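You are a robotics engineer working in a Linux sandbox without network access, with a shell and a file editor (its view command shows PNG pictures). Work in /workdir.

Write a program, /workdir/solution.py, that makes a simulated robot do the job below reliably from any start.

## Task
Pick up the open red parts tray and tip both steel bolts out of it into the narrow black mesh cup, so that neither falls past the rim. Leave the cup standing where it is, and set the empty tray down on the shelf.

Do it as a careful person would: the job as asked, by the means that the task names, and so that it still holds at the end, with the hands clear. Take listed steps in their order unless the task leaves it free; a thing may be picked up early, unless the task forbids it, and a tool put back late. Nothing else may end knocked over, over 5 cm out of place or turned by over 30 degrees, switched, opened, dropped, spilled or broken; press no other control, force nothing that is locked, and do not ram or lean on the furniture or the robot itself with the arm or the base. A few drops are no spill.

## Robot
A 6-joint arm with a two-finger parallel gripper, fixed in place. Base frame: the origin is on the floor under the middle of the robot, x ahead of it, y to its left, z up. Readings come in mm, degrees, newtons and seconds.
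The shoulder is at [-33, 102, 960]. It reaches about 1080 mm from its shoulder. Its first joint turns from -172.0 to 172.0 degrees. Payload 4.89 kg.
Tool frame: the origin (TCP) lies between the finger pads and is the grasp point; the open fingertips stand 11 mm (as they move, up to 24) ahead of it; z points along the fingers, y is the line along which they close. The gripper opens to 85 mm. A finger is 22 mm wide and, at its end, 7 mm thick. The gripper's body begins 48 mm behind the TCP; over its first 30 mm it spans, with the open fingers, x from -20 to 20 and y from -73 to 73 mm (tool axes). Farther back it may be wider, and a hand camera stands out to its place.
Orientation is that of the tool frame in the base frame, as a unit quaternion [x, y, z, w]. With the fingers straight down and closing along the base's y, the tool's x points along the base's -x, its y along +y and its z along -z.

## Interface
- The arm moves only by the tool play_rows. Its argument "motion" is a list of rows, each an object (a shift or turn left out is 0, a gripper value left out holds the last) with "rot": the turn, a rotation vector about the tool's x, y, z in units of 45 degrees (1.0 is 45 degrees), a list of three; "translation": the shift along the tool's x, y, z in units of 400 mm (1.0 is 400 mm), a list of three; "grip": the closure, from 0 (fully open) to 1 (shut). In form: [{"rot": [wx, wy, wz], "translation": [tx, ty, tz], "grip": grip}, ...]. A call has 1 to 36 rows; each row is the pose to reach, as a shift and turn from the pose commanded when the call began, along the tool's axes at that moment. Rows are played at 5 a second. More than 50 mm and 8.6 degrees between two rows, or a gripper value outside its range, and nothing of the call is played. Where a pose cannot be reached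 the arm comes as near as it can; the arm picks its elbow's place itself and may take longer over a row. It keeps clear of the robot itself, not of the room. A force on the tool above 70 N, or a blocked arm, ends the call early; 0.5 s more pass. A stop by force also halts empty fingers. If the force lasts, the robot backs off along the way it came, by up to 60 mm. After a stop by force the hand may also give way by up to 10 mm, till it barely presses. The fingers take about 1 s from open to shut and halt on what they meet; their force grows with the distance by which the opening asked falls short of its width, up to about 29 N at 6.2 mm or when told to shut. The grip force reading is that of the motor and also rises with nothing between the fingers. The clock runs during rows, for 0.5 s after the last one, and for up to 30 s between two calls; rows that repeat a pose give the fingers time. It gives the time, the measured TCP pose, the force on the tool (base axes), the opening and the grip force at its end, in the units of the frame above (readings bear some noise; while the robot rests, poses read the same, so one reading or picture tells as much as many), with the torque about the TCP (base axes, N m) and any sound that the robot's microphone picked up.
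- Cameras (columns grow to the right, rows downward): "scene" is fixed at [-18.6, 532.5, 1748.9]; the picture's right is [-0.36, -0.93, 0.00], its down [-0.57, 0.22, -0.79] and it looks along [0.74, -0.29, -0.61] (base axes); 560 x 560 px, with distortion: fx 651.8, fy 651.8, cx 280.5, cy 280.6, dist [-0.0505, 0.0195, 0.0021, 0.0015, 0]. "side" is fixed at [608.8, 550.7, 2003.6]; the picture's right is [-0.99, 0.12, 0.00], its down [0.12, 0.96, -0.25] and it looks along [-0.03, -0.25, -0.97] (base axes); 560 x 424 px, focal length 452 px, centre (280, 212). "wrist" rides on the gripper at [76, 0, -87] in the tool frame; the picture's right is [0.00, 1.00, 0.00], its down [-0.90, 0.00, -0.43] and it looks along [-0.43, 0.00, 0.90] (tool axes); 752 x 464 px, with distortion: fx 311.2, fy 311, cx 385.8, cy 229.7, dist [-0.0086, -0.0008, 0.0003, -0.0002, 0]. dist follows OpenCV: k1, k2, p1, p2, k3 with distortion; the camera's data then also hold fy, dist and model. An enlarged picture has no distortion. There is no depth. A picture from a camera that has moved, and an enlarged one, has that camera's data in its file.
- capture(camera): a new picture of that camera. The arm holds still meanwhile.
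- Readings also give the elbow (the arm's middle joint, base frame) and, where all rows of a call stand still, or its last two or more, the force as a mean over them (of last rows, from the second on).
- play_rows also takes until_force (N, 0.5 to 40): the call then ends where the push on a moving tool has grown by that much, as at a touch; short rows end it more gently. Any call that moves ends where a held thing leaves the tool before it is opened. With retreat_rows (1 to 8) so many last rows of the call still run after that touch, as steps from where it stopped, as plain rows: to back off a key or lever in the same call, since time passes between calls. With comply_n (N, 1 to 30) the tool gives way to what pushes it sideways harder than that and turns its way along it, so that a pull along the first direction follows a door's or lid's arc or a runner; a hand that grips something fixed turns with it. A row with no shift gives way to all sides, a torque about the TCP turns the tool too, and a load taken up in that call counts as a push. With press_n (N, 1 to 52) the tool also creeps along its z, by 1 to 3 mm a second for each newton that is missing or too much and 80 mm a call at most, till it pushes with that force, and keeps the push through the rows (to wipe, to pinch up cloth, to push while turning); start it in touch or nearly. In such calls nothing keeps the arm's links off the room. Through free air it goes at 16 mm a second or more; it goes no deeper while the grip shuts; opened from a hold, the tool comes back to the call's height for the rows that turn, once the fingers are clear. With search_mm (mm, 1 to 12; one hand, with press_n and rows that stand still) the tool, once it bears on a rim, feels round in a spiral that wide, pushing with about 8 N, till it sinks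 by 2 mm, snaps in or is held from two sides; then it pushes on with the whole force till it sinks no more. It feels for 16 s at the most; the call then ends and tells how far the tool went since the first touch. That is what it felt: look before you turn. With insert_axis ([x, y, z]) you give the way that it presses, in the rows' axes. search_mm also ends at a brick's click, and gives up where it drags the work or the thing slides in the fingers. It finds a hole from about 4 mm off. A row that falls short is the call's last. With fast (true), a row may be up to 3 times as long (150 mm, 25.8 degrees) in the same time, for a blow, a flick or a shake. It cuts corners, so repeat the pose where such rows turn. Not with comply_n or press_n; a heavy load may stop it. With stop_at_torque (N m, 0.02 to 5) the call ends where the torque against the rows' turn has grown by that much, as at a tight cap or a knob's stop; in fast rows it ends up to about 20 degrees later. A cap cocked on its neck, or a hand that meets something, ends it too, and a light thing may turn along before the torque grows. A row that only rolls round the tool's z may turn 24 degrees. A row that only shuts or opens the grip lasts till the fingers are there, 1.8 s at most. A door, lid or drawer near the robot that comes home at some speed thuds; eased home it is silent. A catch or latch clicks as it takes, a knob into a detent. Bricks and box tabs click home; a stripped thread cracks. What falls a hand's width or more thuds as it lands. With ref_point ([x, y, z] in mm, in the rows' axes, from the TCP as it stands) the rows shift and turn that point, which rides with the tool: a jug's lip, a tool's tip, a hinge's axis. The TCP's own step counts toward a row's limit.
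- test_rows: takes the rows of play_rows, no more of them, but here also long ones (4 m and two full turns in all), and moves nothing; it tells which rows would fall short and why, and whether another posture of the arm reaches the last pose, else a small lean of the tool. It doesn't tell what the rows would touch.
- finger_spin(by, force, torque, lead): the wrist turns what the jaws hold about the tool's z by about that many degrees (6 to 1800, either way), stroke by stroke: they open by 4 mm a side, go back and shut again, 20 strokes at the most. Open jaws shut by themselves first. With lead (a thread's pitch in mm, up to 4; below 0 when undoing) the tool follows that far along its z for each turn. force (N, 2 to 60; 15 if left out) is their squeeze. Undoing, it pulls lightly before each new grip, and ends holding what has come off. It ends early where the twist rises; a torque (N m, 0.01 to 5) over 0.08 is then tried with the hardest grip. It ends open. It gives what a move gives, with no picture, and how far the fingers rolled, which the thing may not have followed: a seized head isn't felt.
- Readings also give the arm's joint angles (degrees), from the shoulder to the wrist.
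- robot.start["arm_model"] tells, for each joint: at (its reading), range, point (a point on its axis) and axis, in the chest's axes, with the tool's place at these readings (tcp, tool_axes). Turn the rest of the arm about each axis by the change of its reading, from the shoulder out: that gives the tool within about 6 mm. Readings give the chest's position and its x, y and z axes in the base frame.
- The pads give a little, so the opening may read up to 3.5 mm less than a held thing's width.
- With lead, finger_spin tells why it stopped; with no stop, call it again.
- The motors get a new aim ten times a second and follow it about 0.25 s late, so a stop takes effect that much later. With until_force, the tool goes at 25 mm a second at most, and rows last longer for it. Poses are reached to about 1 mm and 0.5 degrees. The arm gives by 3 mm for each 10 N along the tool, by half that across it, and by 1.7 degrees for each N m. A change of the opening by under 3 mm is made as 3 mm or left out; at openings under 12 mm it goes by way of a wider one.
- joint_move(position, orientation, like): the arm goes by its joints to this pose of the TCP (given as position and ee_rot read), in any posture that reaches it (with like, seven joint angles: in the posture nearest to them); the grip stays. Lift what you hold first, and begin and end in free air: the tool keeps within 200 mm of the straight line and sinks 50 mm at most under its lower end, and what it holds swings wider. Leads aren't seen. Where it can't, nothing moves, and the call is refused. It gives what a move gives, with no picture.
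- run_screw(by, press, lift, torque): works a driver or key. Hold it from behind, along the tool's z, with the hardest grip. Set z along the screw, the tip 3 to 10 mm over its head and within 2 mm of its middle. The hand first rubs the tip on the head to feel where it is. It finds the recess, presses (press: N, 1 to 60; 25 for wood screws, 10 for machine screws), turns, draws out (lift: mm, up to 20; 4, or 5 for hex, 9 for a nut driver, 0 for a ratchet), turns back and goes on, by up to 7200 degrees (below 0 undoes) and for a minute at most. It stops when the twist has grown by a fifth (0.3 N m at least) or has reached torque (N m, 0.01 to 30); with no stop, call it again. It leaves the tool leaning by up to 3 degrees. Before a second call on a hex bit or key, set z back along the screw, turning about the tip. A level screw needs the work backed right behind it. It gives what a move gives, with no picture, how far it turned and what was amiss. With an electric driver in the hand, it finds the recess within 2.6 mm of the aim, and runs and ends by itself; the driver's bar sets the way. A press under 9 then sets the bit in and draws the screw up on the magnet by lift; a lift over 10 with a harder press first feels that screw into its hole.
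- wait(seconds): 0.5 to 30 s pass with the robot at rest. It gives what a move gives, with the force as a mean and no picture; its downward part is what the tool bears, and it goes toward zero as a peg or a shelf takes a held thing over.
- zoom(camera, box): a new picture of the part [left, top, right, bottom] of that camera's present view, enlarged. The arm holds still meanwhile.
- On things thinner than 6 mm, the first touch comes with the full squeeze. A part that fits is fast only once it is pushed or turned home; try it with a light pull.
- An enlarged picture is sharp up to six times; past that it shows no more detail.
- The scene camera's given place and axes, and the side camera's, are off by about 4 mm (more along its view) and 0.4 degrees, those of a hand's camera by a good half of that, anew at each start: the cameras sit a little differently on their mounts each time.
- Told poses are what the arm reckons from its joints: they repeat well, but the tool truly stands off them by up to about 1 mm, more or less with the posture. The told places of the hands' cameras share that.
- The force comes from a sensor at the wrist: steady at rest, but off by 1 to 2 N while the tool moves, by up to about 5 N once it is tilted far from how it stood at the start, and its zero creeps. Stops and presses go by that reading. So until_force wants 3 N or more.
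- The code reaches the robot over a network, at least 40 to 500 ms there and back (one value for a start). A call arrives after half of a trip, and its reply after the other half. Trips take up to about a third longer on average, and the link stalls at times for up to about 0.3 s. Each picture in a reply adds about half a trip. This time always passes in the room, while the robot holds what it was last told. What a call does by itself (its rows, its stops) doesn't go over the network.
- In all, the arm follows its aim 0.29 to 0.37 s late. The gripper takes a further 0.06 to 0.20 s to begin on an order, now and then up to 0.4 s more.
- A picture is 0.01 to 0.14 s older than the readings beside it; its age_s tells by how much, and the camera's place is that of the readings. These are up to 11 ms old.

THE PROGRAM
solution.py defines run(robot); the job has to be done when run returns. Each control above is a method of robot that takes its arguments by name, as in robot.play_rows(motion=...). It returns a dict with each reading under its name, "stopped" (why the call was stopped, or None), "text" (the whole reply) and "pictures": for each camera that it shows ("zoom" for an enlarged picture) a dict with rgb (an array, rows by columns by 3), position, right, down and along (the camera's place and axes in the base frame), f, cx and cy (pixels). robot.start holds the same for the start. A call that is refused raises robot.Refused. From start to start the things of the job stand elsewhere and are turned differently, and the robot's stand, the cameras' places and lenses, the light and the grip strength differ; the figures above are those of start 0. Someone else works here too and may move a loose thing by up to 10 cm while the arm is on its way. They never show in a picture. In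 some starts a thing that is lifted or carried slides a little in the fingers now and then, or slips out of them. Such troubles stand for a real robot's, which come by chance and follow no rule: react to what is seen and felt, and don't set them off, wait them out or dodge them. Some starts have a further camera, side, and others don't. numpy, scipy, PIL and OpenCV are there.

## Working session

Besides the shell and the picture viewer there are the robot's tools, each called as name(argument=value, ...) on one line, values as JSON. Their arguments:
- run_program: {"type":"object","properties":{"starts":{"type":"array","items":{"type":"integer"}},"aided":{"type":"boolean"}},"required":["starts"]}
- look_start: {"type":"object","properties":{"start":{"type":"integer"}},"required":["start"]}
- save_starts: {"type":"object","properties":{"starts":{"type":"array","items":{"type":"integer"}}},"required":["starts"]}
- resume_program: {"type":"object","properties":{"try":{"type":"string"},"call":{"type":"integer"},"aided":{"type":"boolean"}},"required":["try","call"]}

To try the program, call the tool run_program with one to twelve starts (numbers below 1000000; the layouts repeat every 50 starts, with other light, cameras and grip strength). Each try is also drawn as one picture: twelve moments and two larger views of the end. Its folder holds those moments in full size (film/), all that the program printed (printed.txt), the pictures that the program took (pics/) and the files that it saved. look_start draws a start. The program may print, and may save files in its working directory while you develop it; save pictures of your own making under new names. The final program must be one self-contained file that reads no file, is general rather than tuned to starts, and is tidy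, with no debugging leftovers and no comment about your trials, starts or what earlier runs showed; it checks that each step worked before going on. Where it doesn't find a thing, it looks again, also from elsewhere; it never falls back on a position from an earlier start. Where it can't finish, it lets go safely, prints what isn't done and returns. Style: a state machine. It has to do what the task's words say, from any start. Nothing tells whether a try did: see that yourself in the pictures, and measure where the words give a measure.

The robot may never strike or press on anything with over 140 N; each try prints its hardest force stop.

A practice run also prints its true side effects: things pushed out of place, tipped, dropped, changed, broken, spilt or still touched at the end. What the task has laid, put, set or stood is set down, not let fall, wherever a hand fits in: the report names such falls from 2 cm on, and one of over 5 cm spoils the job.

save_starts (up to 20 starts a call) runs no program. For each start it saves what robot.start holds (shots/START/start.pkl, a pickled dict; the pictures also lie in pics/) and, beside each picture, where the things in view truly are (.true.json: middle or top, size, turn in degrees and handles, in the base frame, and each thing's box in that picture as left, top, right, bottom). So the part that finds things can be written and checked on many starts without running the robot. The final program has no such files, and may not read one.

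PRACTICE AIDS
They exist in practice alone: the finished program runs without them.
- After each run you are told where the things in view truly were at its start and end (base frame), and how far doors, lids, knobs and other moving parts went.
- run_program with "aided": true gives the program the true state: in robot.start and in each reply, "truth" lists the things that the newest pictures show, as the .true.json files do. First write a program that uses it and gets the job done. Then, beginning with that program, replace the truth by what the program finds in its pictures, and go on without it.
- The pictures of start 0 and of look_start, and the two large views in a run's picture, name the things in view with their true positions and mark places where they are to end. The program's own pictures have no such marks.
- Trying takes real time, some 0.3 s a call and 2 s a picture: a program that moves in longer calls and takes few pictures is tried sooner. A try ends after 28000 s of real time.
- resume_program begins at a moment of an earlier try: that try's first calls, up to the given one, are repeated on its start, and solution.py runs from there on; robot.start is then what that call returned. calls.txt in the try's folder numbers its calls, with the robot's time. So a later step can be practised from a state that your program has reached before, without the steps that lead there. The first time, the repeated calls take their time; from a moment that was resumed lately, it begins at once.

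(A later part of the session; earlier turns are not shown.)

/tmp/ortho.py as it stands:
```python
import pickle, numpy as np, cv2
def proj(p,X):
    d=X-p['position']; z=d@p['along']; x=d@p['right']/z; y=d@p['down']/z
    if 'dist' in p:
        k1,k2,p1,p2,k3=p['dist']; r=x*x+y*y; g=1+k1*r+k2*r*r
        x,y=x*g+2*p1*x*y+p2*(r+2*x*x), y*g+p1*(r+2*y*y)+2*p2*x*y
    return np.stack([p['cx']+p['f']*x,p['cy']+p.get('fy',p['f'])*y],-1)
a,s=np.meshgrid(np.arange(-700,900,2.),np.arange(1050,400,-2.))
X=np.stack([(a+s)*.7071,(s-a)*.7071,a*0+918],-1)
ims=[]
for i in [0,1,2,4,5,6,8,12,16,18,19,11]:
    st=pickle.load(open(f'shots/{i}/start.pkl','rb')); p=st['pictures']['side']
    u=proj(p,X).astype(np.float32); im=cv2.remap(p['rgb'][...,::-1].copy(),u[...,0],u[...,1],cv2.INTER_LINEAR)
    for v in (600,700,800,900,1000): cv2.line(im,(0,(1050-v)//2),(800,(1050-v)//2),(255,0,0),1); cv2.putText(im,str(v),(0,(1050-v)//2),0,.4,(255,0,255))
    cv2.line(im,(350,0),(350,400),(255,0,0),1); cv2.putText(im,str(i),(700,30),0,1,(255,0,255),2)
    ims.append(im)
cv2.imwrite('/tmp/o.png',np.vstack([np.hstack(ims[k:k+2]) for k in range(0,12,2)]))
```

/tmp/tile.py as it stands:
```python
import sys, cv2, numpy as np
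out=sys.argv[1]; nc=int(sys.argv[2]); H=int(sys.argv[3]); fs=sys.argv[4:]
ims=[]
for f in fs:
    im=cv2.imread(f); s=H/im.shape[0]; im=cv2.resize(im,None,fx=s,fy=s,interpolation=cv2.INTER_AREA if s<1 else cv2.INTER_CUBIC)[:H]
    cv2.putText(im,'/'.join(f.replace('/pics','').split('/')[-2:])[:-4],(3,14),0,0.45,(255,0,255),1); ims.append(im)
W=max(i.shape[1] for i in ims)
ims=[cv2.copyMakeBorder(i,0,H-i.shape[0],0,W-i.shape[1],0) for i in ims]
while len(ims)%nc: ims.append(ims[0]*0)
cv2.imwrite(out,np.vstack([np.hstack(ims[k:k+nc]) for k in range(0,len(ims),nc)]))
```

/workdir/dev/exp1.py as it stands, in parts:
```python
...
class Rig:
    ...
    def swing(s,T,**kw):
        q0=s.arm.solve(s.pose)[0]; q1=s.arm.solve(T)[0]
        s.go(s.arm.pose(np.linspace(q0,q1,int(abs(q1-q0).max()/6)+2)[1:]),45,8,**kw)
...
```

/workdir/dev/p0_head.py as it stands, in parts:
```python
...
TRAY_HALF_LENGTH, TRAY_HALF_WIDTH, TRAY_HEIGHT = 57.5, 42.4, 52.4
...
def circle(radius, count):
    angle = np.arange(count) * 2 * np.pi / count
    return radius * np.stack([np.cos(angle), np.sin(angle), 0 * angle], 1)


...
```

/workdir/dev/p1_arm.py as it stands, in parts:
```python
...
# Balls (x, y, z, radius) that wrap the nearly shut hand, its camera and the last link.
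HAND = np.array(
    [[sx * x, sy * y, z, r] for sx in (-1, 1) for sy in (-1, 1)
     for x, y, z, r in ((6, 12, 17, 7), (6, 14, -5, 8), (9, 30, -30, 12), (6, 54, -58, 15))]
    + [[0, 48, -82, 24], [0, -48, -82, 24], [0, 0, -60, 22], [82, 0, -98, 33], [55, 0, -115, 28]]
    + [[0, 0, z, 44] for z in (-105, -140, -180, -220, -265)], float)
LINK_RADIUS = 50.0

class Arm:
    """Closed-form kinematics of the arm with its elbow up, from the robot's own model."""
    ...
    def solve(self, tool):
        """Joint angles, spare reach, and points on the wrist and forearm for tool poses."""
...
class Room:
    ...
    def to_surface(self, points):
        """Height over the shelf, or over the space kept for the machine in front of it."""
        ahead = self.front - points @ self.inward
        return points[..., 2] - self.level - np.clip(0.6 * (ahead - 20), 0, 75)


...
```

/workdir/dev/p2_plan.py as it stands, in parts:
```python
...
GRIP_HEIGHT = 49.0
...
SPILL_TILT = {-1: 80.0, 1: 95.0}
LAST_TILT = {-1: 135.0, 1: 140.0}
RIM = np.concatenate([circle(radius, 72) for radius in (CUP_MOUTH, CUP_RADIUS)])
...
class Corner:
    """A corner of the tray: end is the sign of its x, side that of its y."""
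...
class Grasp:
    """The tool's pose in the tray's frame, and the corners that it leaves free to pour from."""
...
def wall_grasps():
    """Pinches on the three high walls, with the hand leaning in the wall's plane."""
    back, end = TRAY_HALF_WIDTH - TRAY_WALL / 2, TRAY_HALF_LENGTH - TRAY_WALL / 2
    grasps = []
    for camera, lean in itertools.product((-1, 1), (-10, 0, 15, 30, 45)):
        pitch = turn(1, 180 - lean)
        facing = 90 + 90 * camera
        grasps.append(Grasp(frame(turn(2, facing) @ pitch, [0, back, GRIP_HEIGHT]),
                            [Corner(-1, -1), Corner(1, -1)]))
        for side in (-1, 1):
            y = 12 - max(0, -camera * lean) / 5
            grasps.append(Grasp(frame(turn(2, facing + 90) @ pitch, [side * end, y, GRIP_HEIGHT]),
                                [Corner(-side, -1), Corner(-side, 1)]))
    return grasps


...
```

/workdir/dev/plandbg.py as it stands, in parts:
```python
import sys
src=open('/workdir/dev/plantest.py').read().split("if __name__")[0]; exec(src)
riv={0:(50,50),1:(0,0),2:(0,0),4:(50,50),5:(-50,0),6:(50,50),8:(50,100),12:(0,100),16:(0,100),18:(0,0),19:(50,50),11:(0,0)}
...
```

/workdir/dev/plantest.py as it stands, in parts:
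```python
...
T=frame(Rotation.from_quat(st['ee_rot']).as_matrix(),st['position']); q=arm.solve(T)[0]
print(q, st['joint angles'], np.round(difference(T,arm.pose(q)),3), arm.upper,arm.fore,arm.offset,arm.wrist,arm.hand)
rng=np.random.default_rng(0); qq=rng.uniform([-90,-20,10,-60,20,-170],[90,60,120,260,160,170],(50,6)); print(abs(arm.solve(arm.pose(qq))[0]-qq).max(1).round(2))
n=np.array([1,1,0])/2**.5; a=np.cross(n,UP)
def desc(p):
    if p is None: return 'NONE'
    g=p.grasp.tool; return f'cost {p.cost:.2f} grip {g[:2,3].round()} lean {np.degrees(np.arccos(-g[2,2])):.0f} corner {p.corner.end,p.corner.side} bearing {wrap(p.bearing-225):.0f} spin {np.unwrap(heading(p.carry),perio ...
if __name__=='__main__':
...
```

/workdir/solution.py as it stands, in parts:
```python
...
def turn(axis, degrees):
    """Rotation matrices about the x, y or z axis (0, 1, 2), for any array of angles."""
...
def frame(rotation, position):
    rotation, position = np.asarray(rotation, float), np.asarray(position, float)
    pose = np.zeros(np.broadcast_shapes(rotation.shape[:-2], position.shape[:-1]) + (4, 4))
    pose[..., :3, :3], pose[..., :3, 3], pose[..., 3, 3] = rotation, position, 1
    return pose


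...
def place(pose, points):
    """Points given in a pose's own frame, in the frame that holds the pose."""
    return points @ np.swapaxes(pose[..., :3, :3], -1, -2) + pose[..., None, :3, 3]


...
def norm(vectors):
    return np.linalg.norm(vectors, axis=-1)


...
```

run_program(starts=[1], aided=true)

```text
start 1: the program ran to its end; ended at 78 s after 61 calls; force stops 0; side effects: none; picture: runs/004_start1/film.png
truly, at the start (base frame, mm): red parts tray middle [714.0, 323.0, 944.0], turned 51.0 degrees; pen pot middle [771.0, 204.0, 967.0], turned 6.0 degrees; medium hex bolt middle [713.0, 324.0, 929.0], turned 48.0 degrees; short hex bolt middle [739.0, 345.0, 929.0], turned -135.0 degrees
truly, at the end (base frame, mm): red parts tray middle [714.0, 323.0, 944.0], turned 51.0 degrees; pen pot middle [769.0, 205.0, 967.0], turned 7.0 degrees; medium hex bolt middle [746.0, 197.0, 947.0], turned -167.0 degrees; short hex bolt middle [761.0, 213.0, 929.0], turned 7.0 degrees; hand wheel middle [559.0, 219.0, 835.0], turned to 0.0 degrees (shut 0.0, open 360.0); rivet set box middle [602.0, 607.0, 1018.0], turned -45.0 degrees; short hammer middle [458.0, 518.0, 935.0], turned -45.0 degrees; pliers middle [1006.0, 157.0, 926.0], turned -45.0 degrees; bit case snap lid middle [494.0, 615.0, 969.0], turned to -0.0 degrees (shut 0.0, open 100.0); red bit case middle [496.0, 617.0, 941.0], turned -45.0 degrees
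truly, parts that move: bit case snap lid turns from 0 (shut) to 100 (open) degrees: -0 at the start, -0 to -0 on the way, -0 at the end; hand wheel turns from 0 (shut) to 360 (open) degrees: 0 at the start, 0 to 0 on the way, 0 at the end
one [('red p', [-1.0, -1.0, 26.0]), ('mediu', [30.0, -15.0, 11.0]), ('short', [45.0, -16.0, 11.0])]
75.0 3.2 [-1.3, -0.7, -0.9] None [('red p', [-0.0, -2.0, 26.0]), ('mediu', [31.0, -15.0, 12.0]), ('short', [46.0, -17.0, 11.0])]
80.0 3.2 [-1.3, -0.6, -0.4] None [('red p', [-0.0, -2.0, 26.0]), ('mediu', [35.0, -16.0, 17.0]), ('short', [46.0, -16.0, 12.0])]
85.0 3.2 [-1.6, -0.5, -0.9] None [('red p', [-1.0, -1.0, 25.0]), ('mediu', [36.0, -17.0, 17.0]), ('short', [46.0, -16.0, 11.0])]
90.0 3.2 [-1.8, -0.6, -1.1] None [('red p', [-1.0, -2.0, 25.0]), ('mediu', [36.0, -16.0, 17.0]), ('short', [47.0, -16.0, 11.0])]
95.0 3.2 [-1.9, -0.9, -0.3] None [('red p', [-0.0, -1.0, 25.0]), ('mediu', [84.0, -107.0, 60.0]), ('short', [47.0, -17.0, 14.0])]
100.0 3.2 [-2.2, -0.8, -0.4] None [('red p', [-0.0, -1.0, 26.0]), ('mediu', [80.0, -103.0, 67.0]), ('short', [47.0, -17.0, 16.0])]
105.0 3.2 [-2.5, -0.8, -0.2] None [('red p', [-1.0, -1.0, 26.0]), ('mediu', [78.0, -99.0, 71.0]), ('short', [47.0, -16.0, 15.0])]
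110.0 3.2 [-2.3, -1.1, -0.3] None [('red p', [-0.0, -1.0, 26.0]), ('mediu', [73.0, -98.0, 70.0]), ('short', [96.0, -109.0, 59.0])]
115.0 3.2 [-2.3, -0.8, -0.2] None [('red p', [-0.0, -2.0, 26.0]), ('mediu', [69.0, -92.0, 75.0]), ('short', [94.0, -103.0, 66.0])]
120.0 3.2 [-2.7, -0.9, -0.2] None [('red p', [-0.0, -1.0, 26.0]), ('mediu', [67.0, -90.0, 78.0]), ('short', [92.0, -101.0, 71.0])]
125.0 3.2 [-2.5, -0.7, -0.1] None [('red p', [-0.0, -2.0, 26.0]), ('mediu', [65.0, -88.0, 84.0]), ('short', [90.0, -100.0, 80.0])]
130.0 3.2 [-2.8, -0.7, -0.5] None [('red p', [-0.0, -1.0, 26.0]), ('mediu', [63.0, -85.0, 90.0]), ('short', [89.0, -97.0, 87.0])]
135.0 3.2 [-2.9, -0.6, -0.3] None [('red p', [-0.0, -1.0, 26.0]), ('mediu', [61.0, -83.0, 96.0]), ('short', [87.0, -95.0, 96.0])]
STOP stopped in row 4: the force on the tool changed by as much as was asked; the commanded pose now lies on the row's line, as far along as the tool got
t: 74.3
position: [668.9, 286.8, 967.4]
ee_rot: [0.309, 0.871, -0.127, 0.361]
force: [0.6, 1.8, 0.3]
torque: [-0.16, 0.02, -0.12]
width: 3.2
finger_force: 36.3
joint angles: [27.1, 27.7, 0.0, 99.3, 149.1, 130.3, 58.0]
elbow: [232.0, 95.9, 1336.0]
joints allow a turn about the tool's z of: [110.0, -230.0]
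chest position: [-0.1, -0.2, 959.9]
chest axes: [[1.0, 0.0, 0.0], [0.0, 1.0, 0.0], [0.0, 0.0, 1.0]]
stopped in row 4: the force on the tool changed by as much as was asked; the commanded pose now lies on the row's line, as far along as the tool got
```

```bash
cd /workdir; head -20 runs/004_start1/printed.txt | cut -c1-200; ls runs/004_start1/pics/*.png | wc -l; F=($(ls runs/004_start1/pics/*wrist.png)); python3 /tmp/tile.py /tmp/t.png 3 340 ${F[@]:1:17} runs/004_start1/pics/0[1-9]*scene.png
```

```text
2.4598741555773316 Corner(end=1, side=-1) 260.0 [[  0.     1.    -0.   -56.25]
 [  0.71  -0.    -0.71  12.  ]
 [ -0.71   0.    -0.71  49.  ]
 [  0.     0.     0.     1.  ]]
21.6 [0.7, 1.3, -0.6]
3.2 [0.7, 1.1, -0.3] 36.2
3.2 [0.3, 1.2, -2.2] [-0.18, 0.02, -0.09] 36.5
5.0 3.2 [0.6, 0.6, -1.2] None [('red p', [-1.0, -1.0, 26.0]), ('mediu', [-1.0, 1.0, 12.0]), ('short', [33.0, -6.0, 11.0])]
10.0 3.2 [0.9, 0.5, -1.8] None [('red p', [-1.0, -1.0, 26.0]), ('mediu', [-1.0, 1.0, 11.0]), ('short', [33.0, -5.0, 11.0])]
15.0 3.2 [0.4, 0.0, -1.7] None [('red p', [-1.0, -1.0, 25.0]), ('mediu', [-1.0, 0.0, 12.0]), ('short', [33.0, -6.0, 12.0])]
20.0 3.2 [0.4, 0.3, -1.7] None [('red p', [-1.0, -1.0, 25.0]), ('mediu', [30.0, -15.0, 11.0]), ('short', [46.0, -15.0, 12.0])]
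25.0 3.2 [0.3, 0.1, -1.3] None [('red p', [-1.0, -0.0, 25.0]), ('mediu', [30.0, -14.0, 11.0]), ('short', [46.0, -15.0, 11.0])]
30.0 3.2 [0.2, -0.1, -1.3] None [('red p', [-1.0, -1.0, 25.0]), ('mediu', [30.0, -15.0, 12.0]), ('short', [46.0, -16.0, 11.0])]
35.0 3.2 [-0.2, -0.3, -1.0] None [('red p', [-1.0, -1.0, 26.0]), ('mediu', [30.0, -15.0, 11.0]), ('short', [46.0, -16.0, 11.0])]
40.0 3.2 [-0.5, 0.0, -1.3] None [('red p', [-1.0, -1.0, 25.0]), ('mediu', [30.0, -15.0, 12.0]), ('short', [46.0, -16.0, 11.0])]
45.0 3.2 [-0.6, -0.3, -1.3] None [('red p', [-1.0, -0.0, 26.0]), ('mediu', [30.0, -15.0, 11.0]), ('short', [46.0, -16.0, 11.0])]
50.0 3.2 [-0.6, -0.8, -1.3] None [('red p', [-1.0, -2.0, 26.0]), ('mediu', [30.0, -15.0, 11.0]), ('short', [46.0, -16.0, 11.0])]
55.0 3.2 [-1.0, -0.5, -0.8] None [('red p', [-1.0, -1.0, 25.0]), ('mediu', [30.0, -15.0, 10.0]), ('short', [47.0, -16.0, 11.0])]
60.0 3.2 [-1.0, -0.6, -0.7] None [('red p', [-1.0, -1.0, 25.0]), ('mediu', [30.0, -14.0, 11.0]), ('short', [46.0, -16.0, 11.0])]
65.0 3.2 [-1.2, -0.9, -1.0] None [('red p', [-1.0, -1.0, 25.0]), ('mediu', [31.0, -15.0, 11.0]), ('short', [46.0, -16.0, 11.0])]
24
```

View /tmp/t.png

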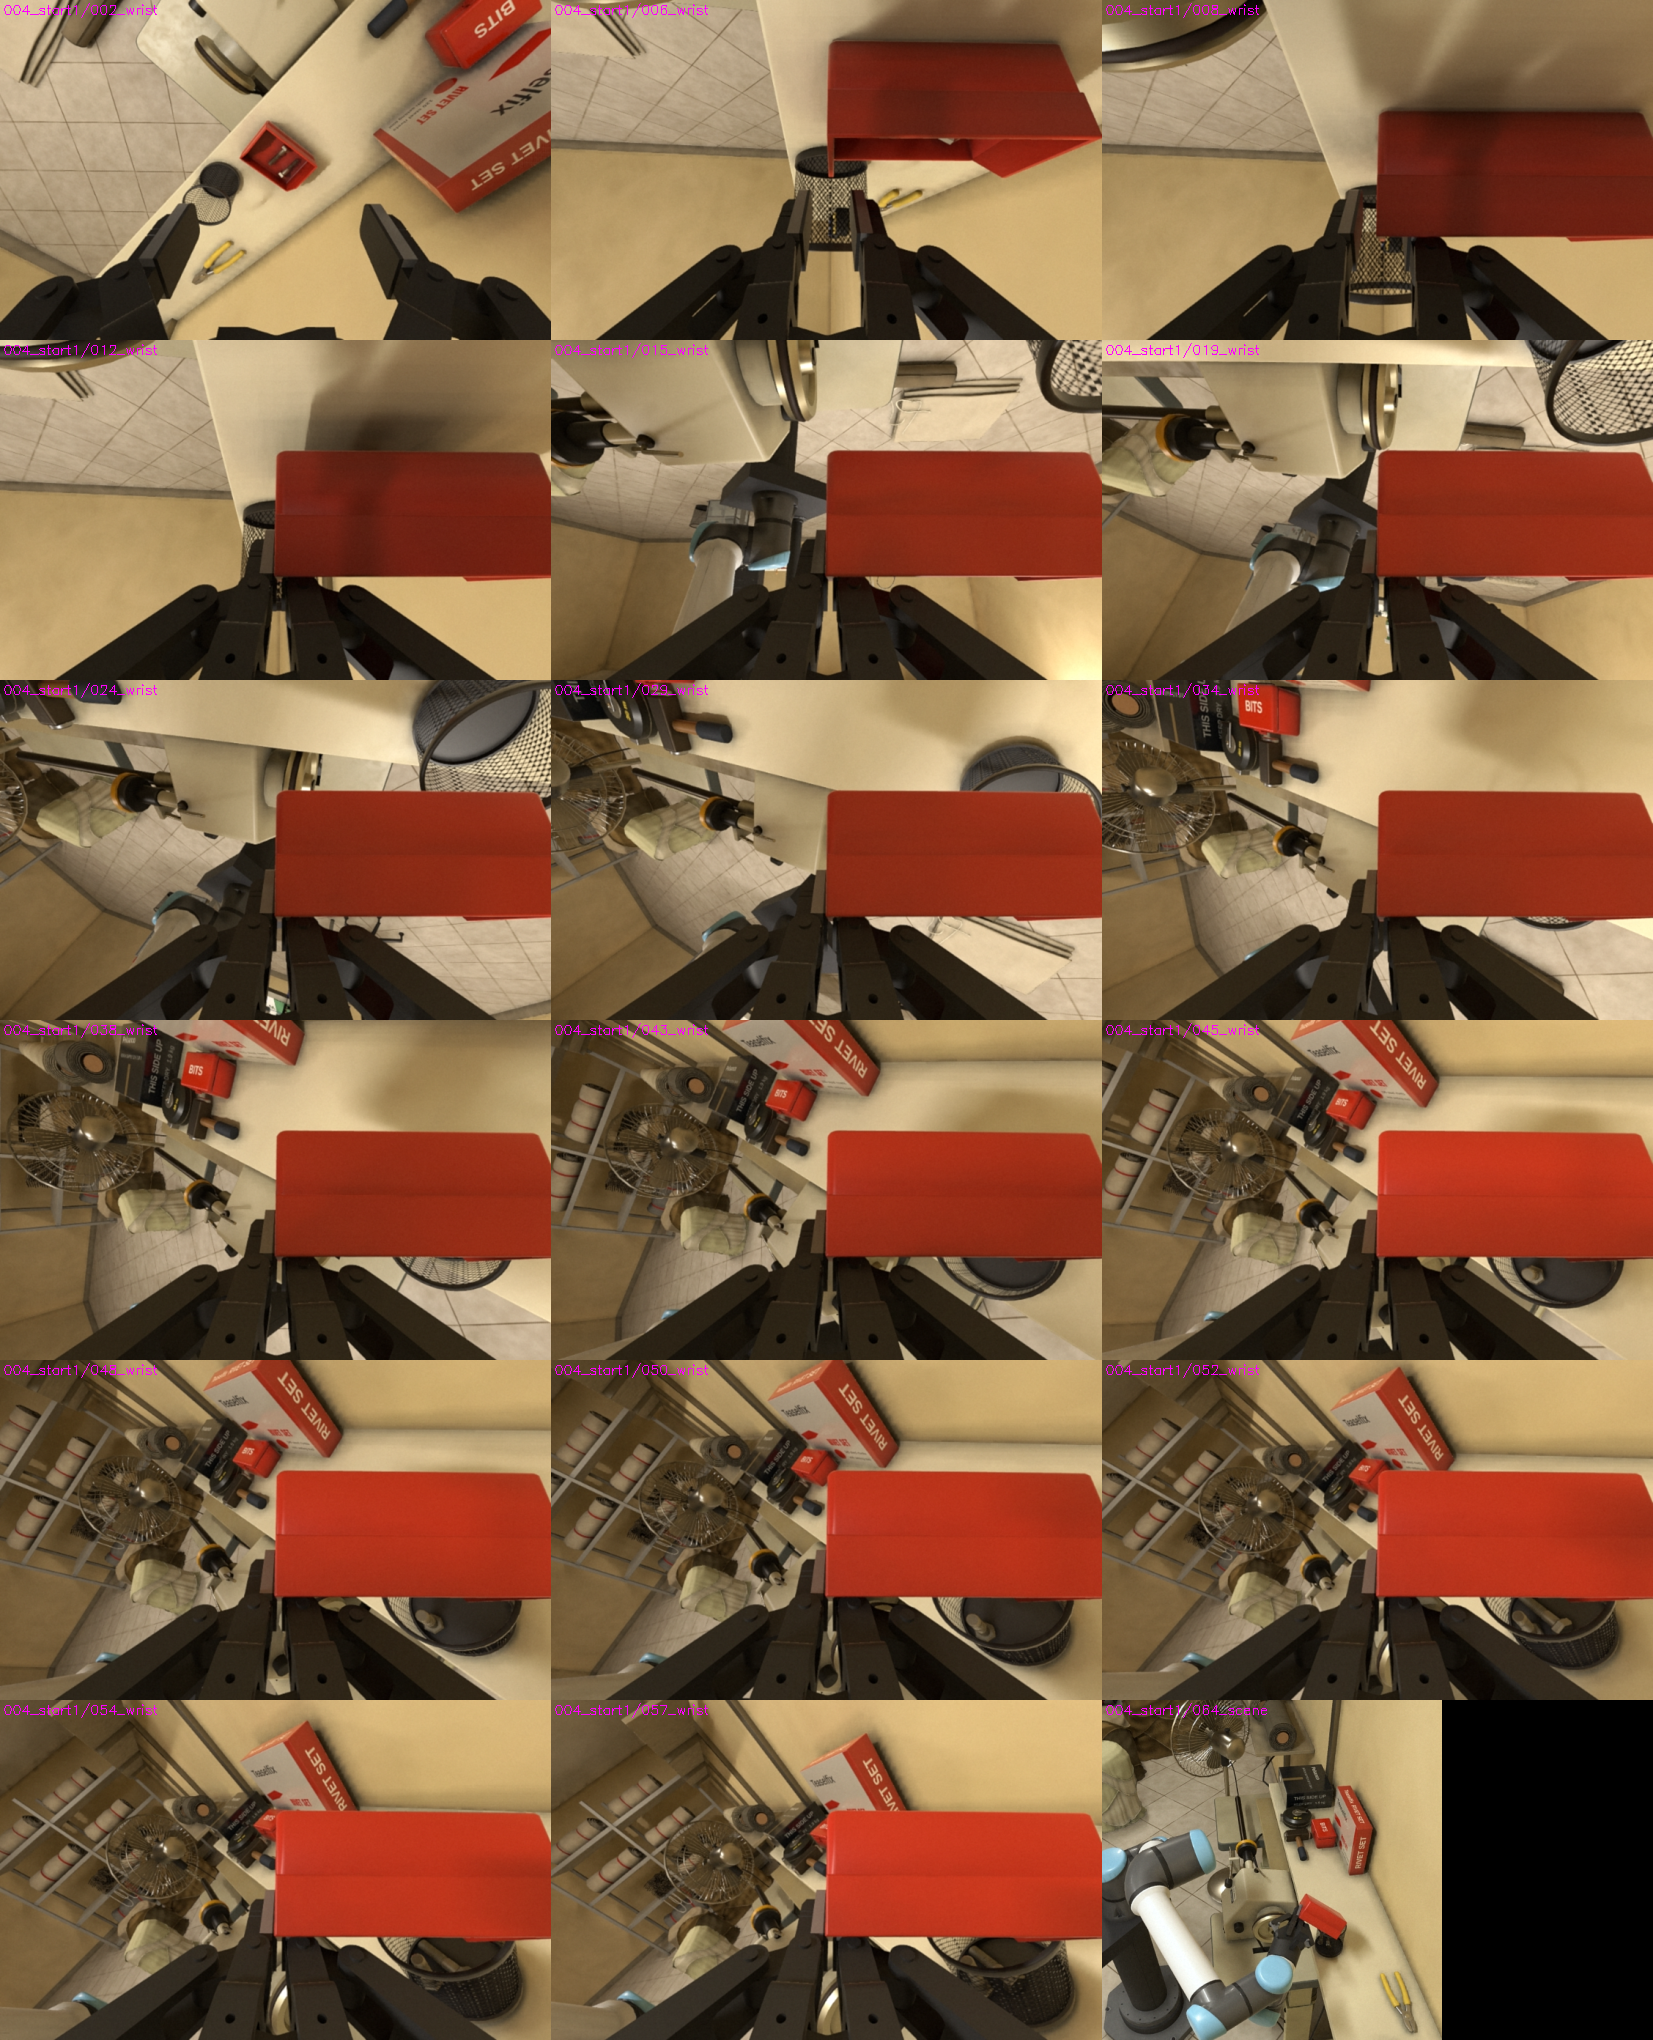

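```bash
cd /workdir; sed -n '1,/^def run/p' dev/exp1.py | head -n -1 > dev/rig.py; cat > dev/exp2.py <<'E'
import pickle
def proj(p,X):
    d=np.asarray(X,float)-p['position']; z=d@p['along']
    return np.array([p['cx']+p['f']*(d@p['right'])/z,p['cy']+p['f']*(d@p['down'])/z])
def run(robot):
    rig=Rig(robot); out=[]; sc=robot.start['pictures']['scene']
    def z(X,h):
        u=np.clip(proj(sc,X),h,560-h); r=robot.zoom(camera='scene',box=[int(u[0]-h),int(u[1]-h),int(u[0]+h),int(u[1]+h)])
        out.append((r['pictures']['zoom'],rig.pose))
    z([450,300,920],90)
    v=np.array([600,250,1150])-sc['position']; az=np.degrees(np.arctan2(v[1],v[0])); el=np.degrees(np.arctan2(-v[2],norm(v[:2])))
    for spin in (0,90):
        T=frame(turn(2,az)@turn(1,el*0.9)@turn(2,-az+spin+az-90)@turn(1,180),[560,200,1120])
        rig.swing(T,grip=0.74); z(place(T,np.array([[0,0,-70.]]))[0],70)
    r=robot.capture(camera='scene'); out.append((r['pictures']['scene'],rig.pose))
    r=robot.capture(camera='side'); out.append((r['pictures']['side'],rig.pose))
    pickle.dump(out,open('views.pkl','wb'))
E
cat dev/{p0_head,p1_arm,p2_plan,truthroom,rig,exp2}.py > solution.py
```

```text
(no output)
```

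run_program(starts=[18], aided=true)

```text
start 18: the program ran to its end; ended at 8 s after 7 calls; force stops 0; side effects: none; picture: runs/005_start18/film.png
truly, at the start (base frame, mm): red parts tray middle [580.0, 409.0, 944.0], turned 5.0 degrees; pen pot middle [829.0, 269.0, 967.0], turned 153.0 degrees; medium hex bolt middle [580.0, 410.0, 929.0], turned 2.0 degrees; short hex bolt middle [613.0, 406.0, 929.0], turned 178.0 degrees
truly, at the end (base frame, mm): red parts tray middle [580.0, 409.0, 944.0], turned 5.0 degrees; pen pot middle [829.0, 269.0, 967.0], turned 153.0 degrees; medium hex bolt middle [580.0, 410.0, 929.0], turned 2.0 degrees; short hex bolt middle [613.0, 406.0, 929.0], turned 178.0 degrees; hand wheel middle [523.0, 255.0, 835.0], turned to 0.0 degrees (shut 0.0, open 360.0); pliers middle [971.0, 192.0, 926.0], turned -45.0 degrees
truly, parts that move: hand wheel turns from 0 (shut) to 360 (open) degrees: 0 at the start, 0 to 0 on the way, 0 at the end
```

```bash
cd /workdir; cat > /tmp/ov.py <<'E'
import pickle
exec(''.join(open(f'/workdir/dev/{n}.py').read() for n in ('p0_head','p1_arm')))
exec(open('/tmp/ortho.py').read().split('a,s=np')[0])
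arm=Arm(pickle.load(open('shots/18/start.pkl','rb')))
V=pickle.load(open('runs/005_start18/views.pkl','rb')); ims=[]
for k,(p,T) in enumerate(V):
    im=cv2.resize(p['rgb'][...,::-1].copy(),None,fx=1.3,fy=1.3)
    if k:
        B=np.r_[place(T,HAND[:,:3]),arm.solve(T)[2]]; R=np.r_[HAND[:,3],[LINK_RADIUS]*7]
        for b,r in zip(B,R):
            u=proj(p,b)*1.3; cv2.circle(im,tuple(u.round().astype(int)),int(1.3*r*p['f']/((b-p['position'])@p['along'])),(0,255,0),1)
    ims.append(cv2.copyMakeBorder(im,0,728-im.shape[0],0,0,0))
cv2.imwrite('/tmp/t.png',np.vstack([np.hstack(ims[1:3]),np.hstack([ims[0],ims[3]])]))
E
python3 /tmp/ov.py
```

```text
(no output)
```

View /tmp/t.png

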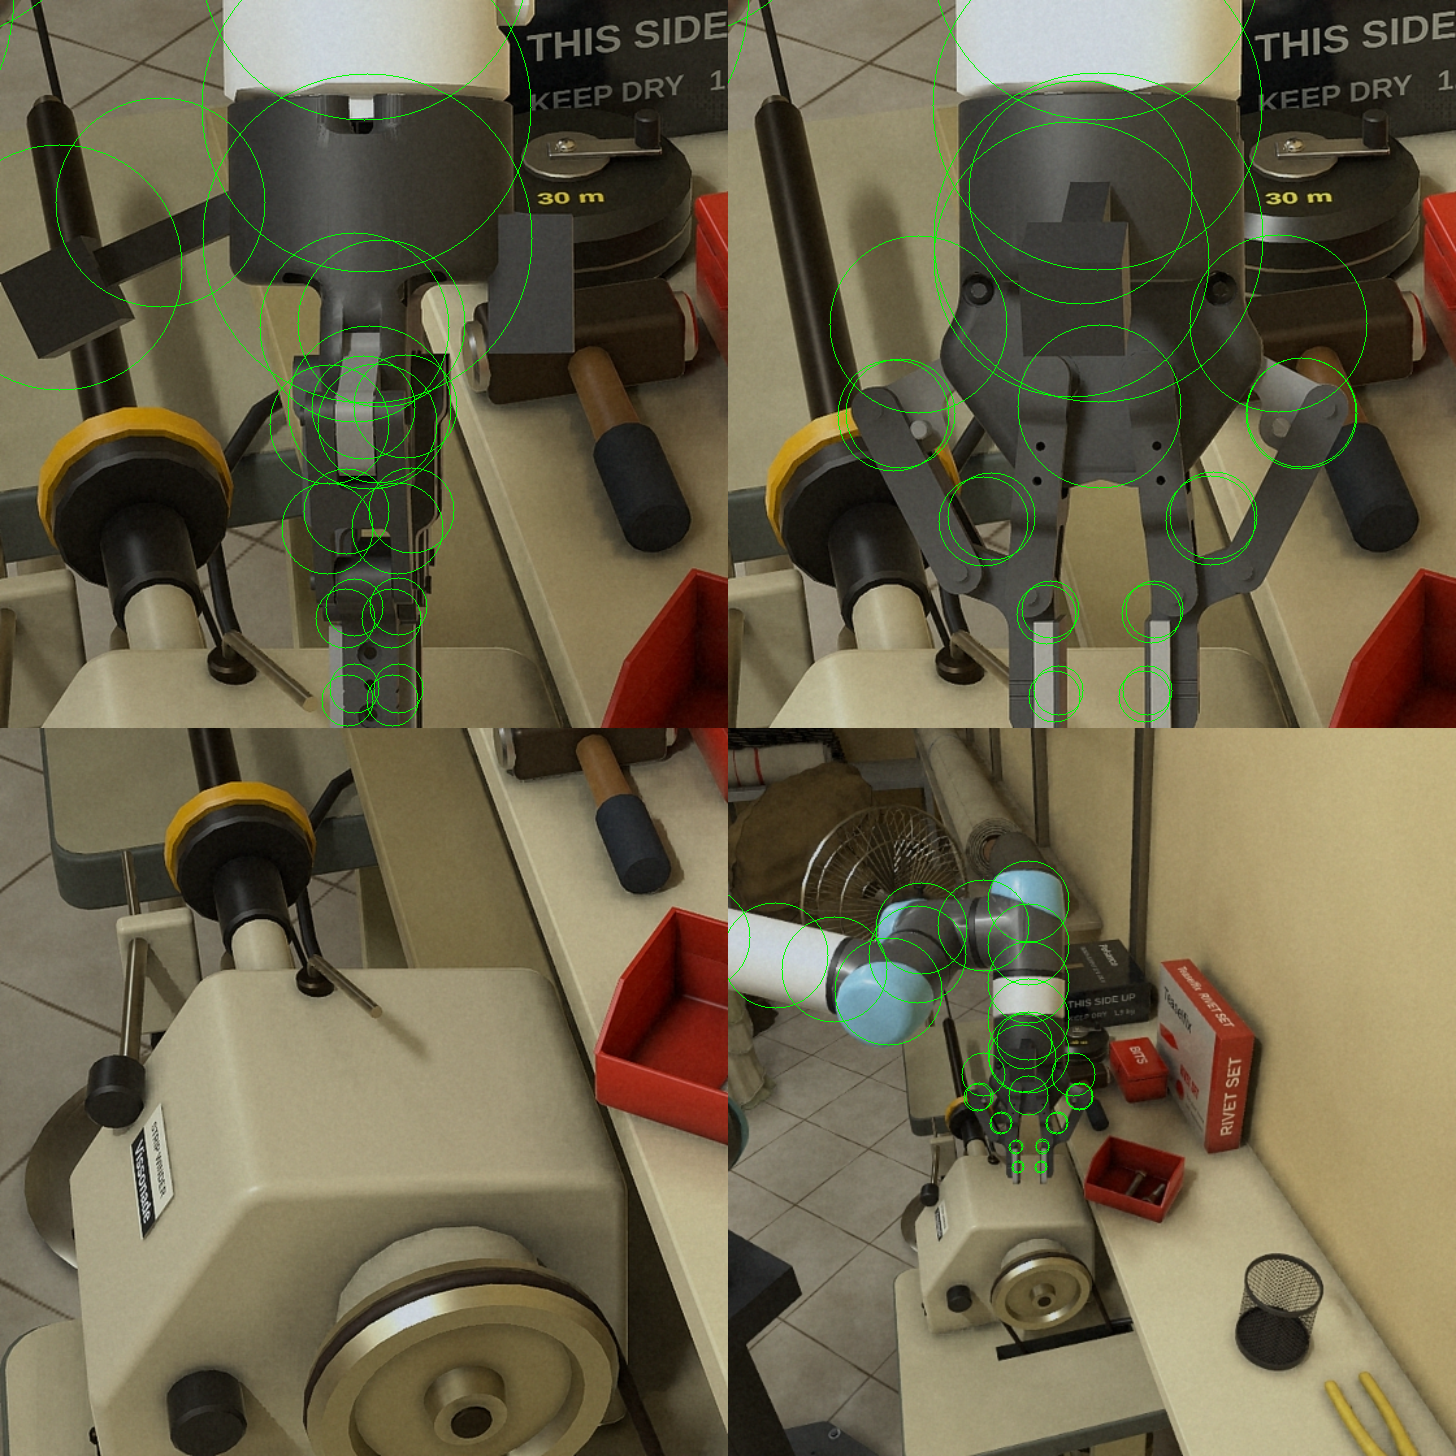

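```bash
cd /workdir; cat > /tmp/tri.py <<'E'
import pickle, numpy as np
p=pickle.load(open('runs/005_start18/views.pkl','rb'))[0][0]; sd=pickle.load(open('shots/18/start.pkl','rb'))['pictures']['side']
for (u,v),(a,s) in (((290.8,219.2),(74,536)),((242,203),(0,520))):
    d1=p['along']+p['right']*(u-p['cx'])/p['f']+p['down']*(v-p['cy'])/p['f']; d2=np.array([(a+s)*.7071,(s-a)*.7071,918])-sd['position']
    t=np.linalg.lstsq(np.c_[d1,-d2],sd['position']-p['position'],rcond=None)[0]; print(p['position']+t[0]*d1,sd['position']+t[1]*d2)
E
python3 /tmp/tri.py
python3 - <<'E'
import re
s=open('/workdir/dev/p1_arm.py').read()
a=s.index('HAND = np.array('); b=s.index('LINK_RADIUS =')
s=s[:a]+'''HAND = np.array(
    [[sx * x, sy * y, z, r] for sx in (-1, 1) for sy in (-1, 1) for x, y, z, r in (
        (5, 16, 17, 8), (5, 16, -2, 9), (5, 35, -17, 11), (7, 46, -38, 12), (6, 55, -58, 14))]
    + [[0, 0, -58, 24], [80, 0, -93, 24], [52, 0, -108, 20], [-47, 0, -96, 25], [-40, 0, -170, 20]]
    + [[0, 0, z, 43] for z in (-105, -140, -180, -220, -265)], float)
'''+s[b:]
s=s.replace('np.clip(0.6 * (ahead - 20), 0, 75)','np.clip(0.6 * (ahead - 20), 0, 40)')
open('/workdir/dev/p1_arm.py','w').write(s)
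s=open('/workdir/dev/p2_plan.py').read()
s=s.replace('LAST_TILT = {-1: 135.0, 1: 140.0}','LAST_TILT = {-1: 120.0, 1: 122.0}')
a=s.index('    for camera, lean in'); b=s.index('    return grasps')
s=s[:a]+'''    for camera, lean in itertools.product((0, 180), (-45, -30, -15, 0, 15, 30, 45)):
        pitch = turn(1, 180 + lean) @ turn(2, camera)
        grasps.append(Grasp(frame(pitch, [0, back, GRIP_HEIGHT]), [Corner(-1, -1), Corner(1, -1)]))
        for end in (-1, 1):
            spot = [end * side, 12 - max(0, lean) / 5, GRIP_HEIGHT]
            grasps.append(Grasp(frame(turn(2, 90) @ pitch, spot), [Corner(-end, -1), Corner(-end, 1)]))
'''+s[b:]
s=s.replace('back, end = TRAY_HALF_WIDTH','back, side = TRAY_HALF_WIDTH')
open('/workdir/dev/p2_plan.py','w').write(s)
s=open('/workdir/dev/plantest.py').read()
s=s.replace("print(q, st","0 and print(q, st").replace("; print(abs(arm","; 0 and print(abs(arm").replace("corner {p.corner","cam {'up' if g[2,0]>0.01 else 'dn' if g[2,0]<-0.01 else '--'} corner {p.corner")
open('/workdir/dev/plantest.py','w').write(s)
E
python3 dev/plantest.py
```

```text
[433.06968309 332.80008796 935.01152509] [431.44152948 331.84531484 935.30686863]
[370.18963306 364.56521729 896.14224496] [366.29733445 362.23860573 897.00514121]
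0 NONE cup-wall 40 1.1
1 cost 0.87 grip [-56.   3.] lean 45 cam dn corner (1, -1) bearing -95 spin 129 cup-wall 210 1.2
2 cost 1.00 grip [-56.   6.] lean 30 cam up corner (1, -1) bearing 35 spin -57 cup-wall 186 1.3
4 cost 1.57 grip [ 0. 41.] lean 45 cam up corner (-1, -1) bearing -115 spin -34 cup-wall 157 1.1
5 cost 1.83 grip [ 0. 41.] lean 30 cam dn corner (-1, -1) bearing 55 spin -174 cup-wall 191 0.9
6 NONE cup-wall 57 1.2
8 cost 1.77 grip [56. 12.] lean 45 cam up corner (-1, 1) bearing -95 spin 32 cup-wall 122 0.5
12 NONE cup-wall 40 1.0
16 NONE cup-wall 141 0.3
18 cost 0.81 grip [-56.   6.] lean 30 cam up corner (1, -1) bearing 35 spin -55 cup-wall 123 1.1
19 cost 1.36 grip [56. 12.] lean 45 cam up corner (-1, 1) bearing -95 spin 37 cup-wall 137 0.5
11 cost 2.64 grip [ 0. 41.] lean 45 cam up corner (-1, -1) bearing -95 spin -1 cup-wall 56 0.7
```

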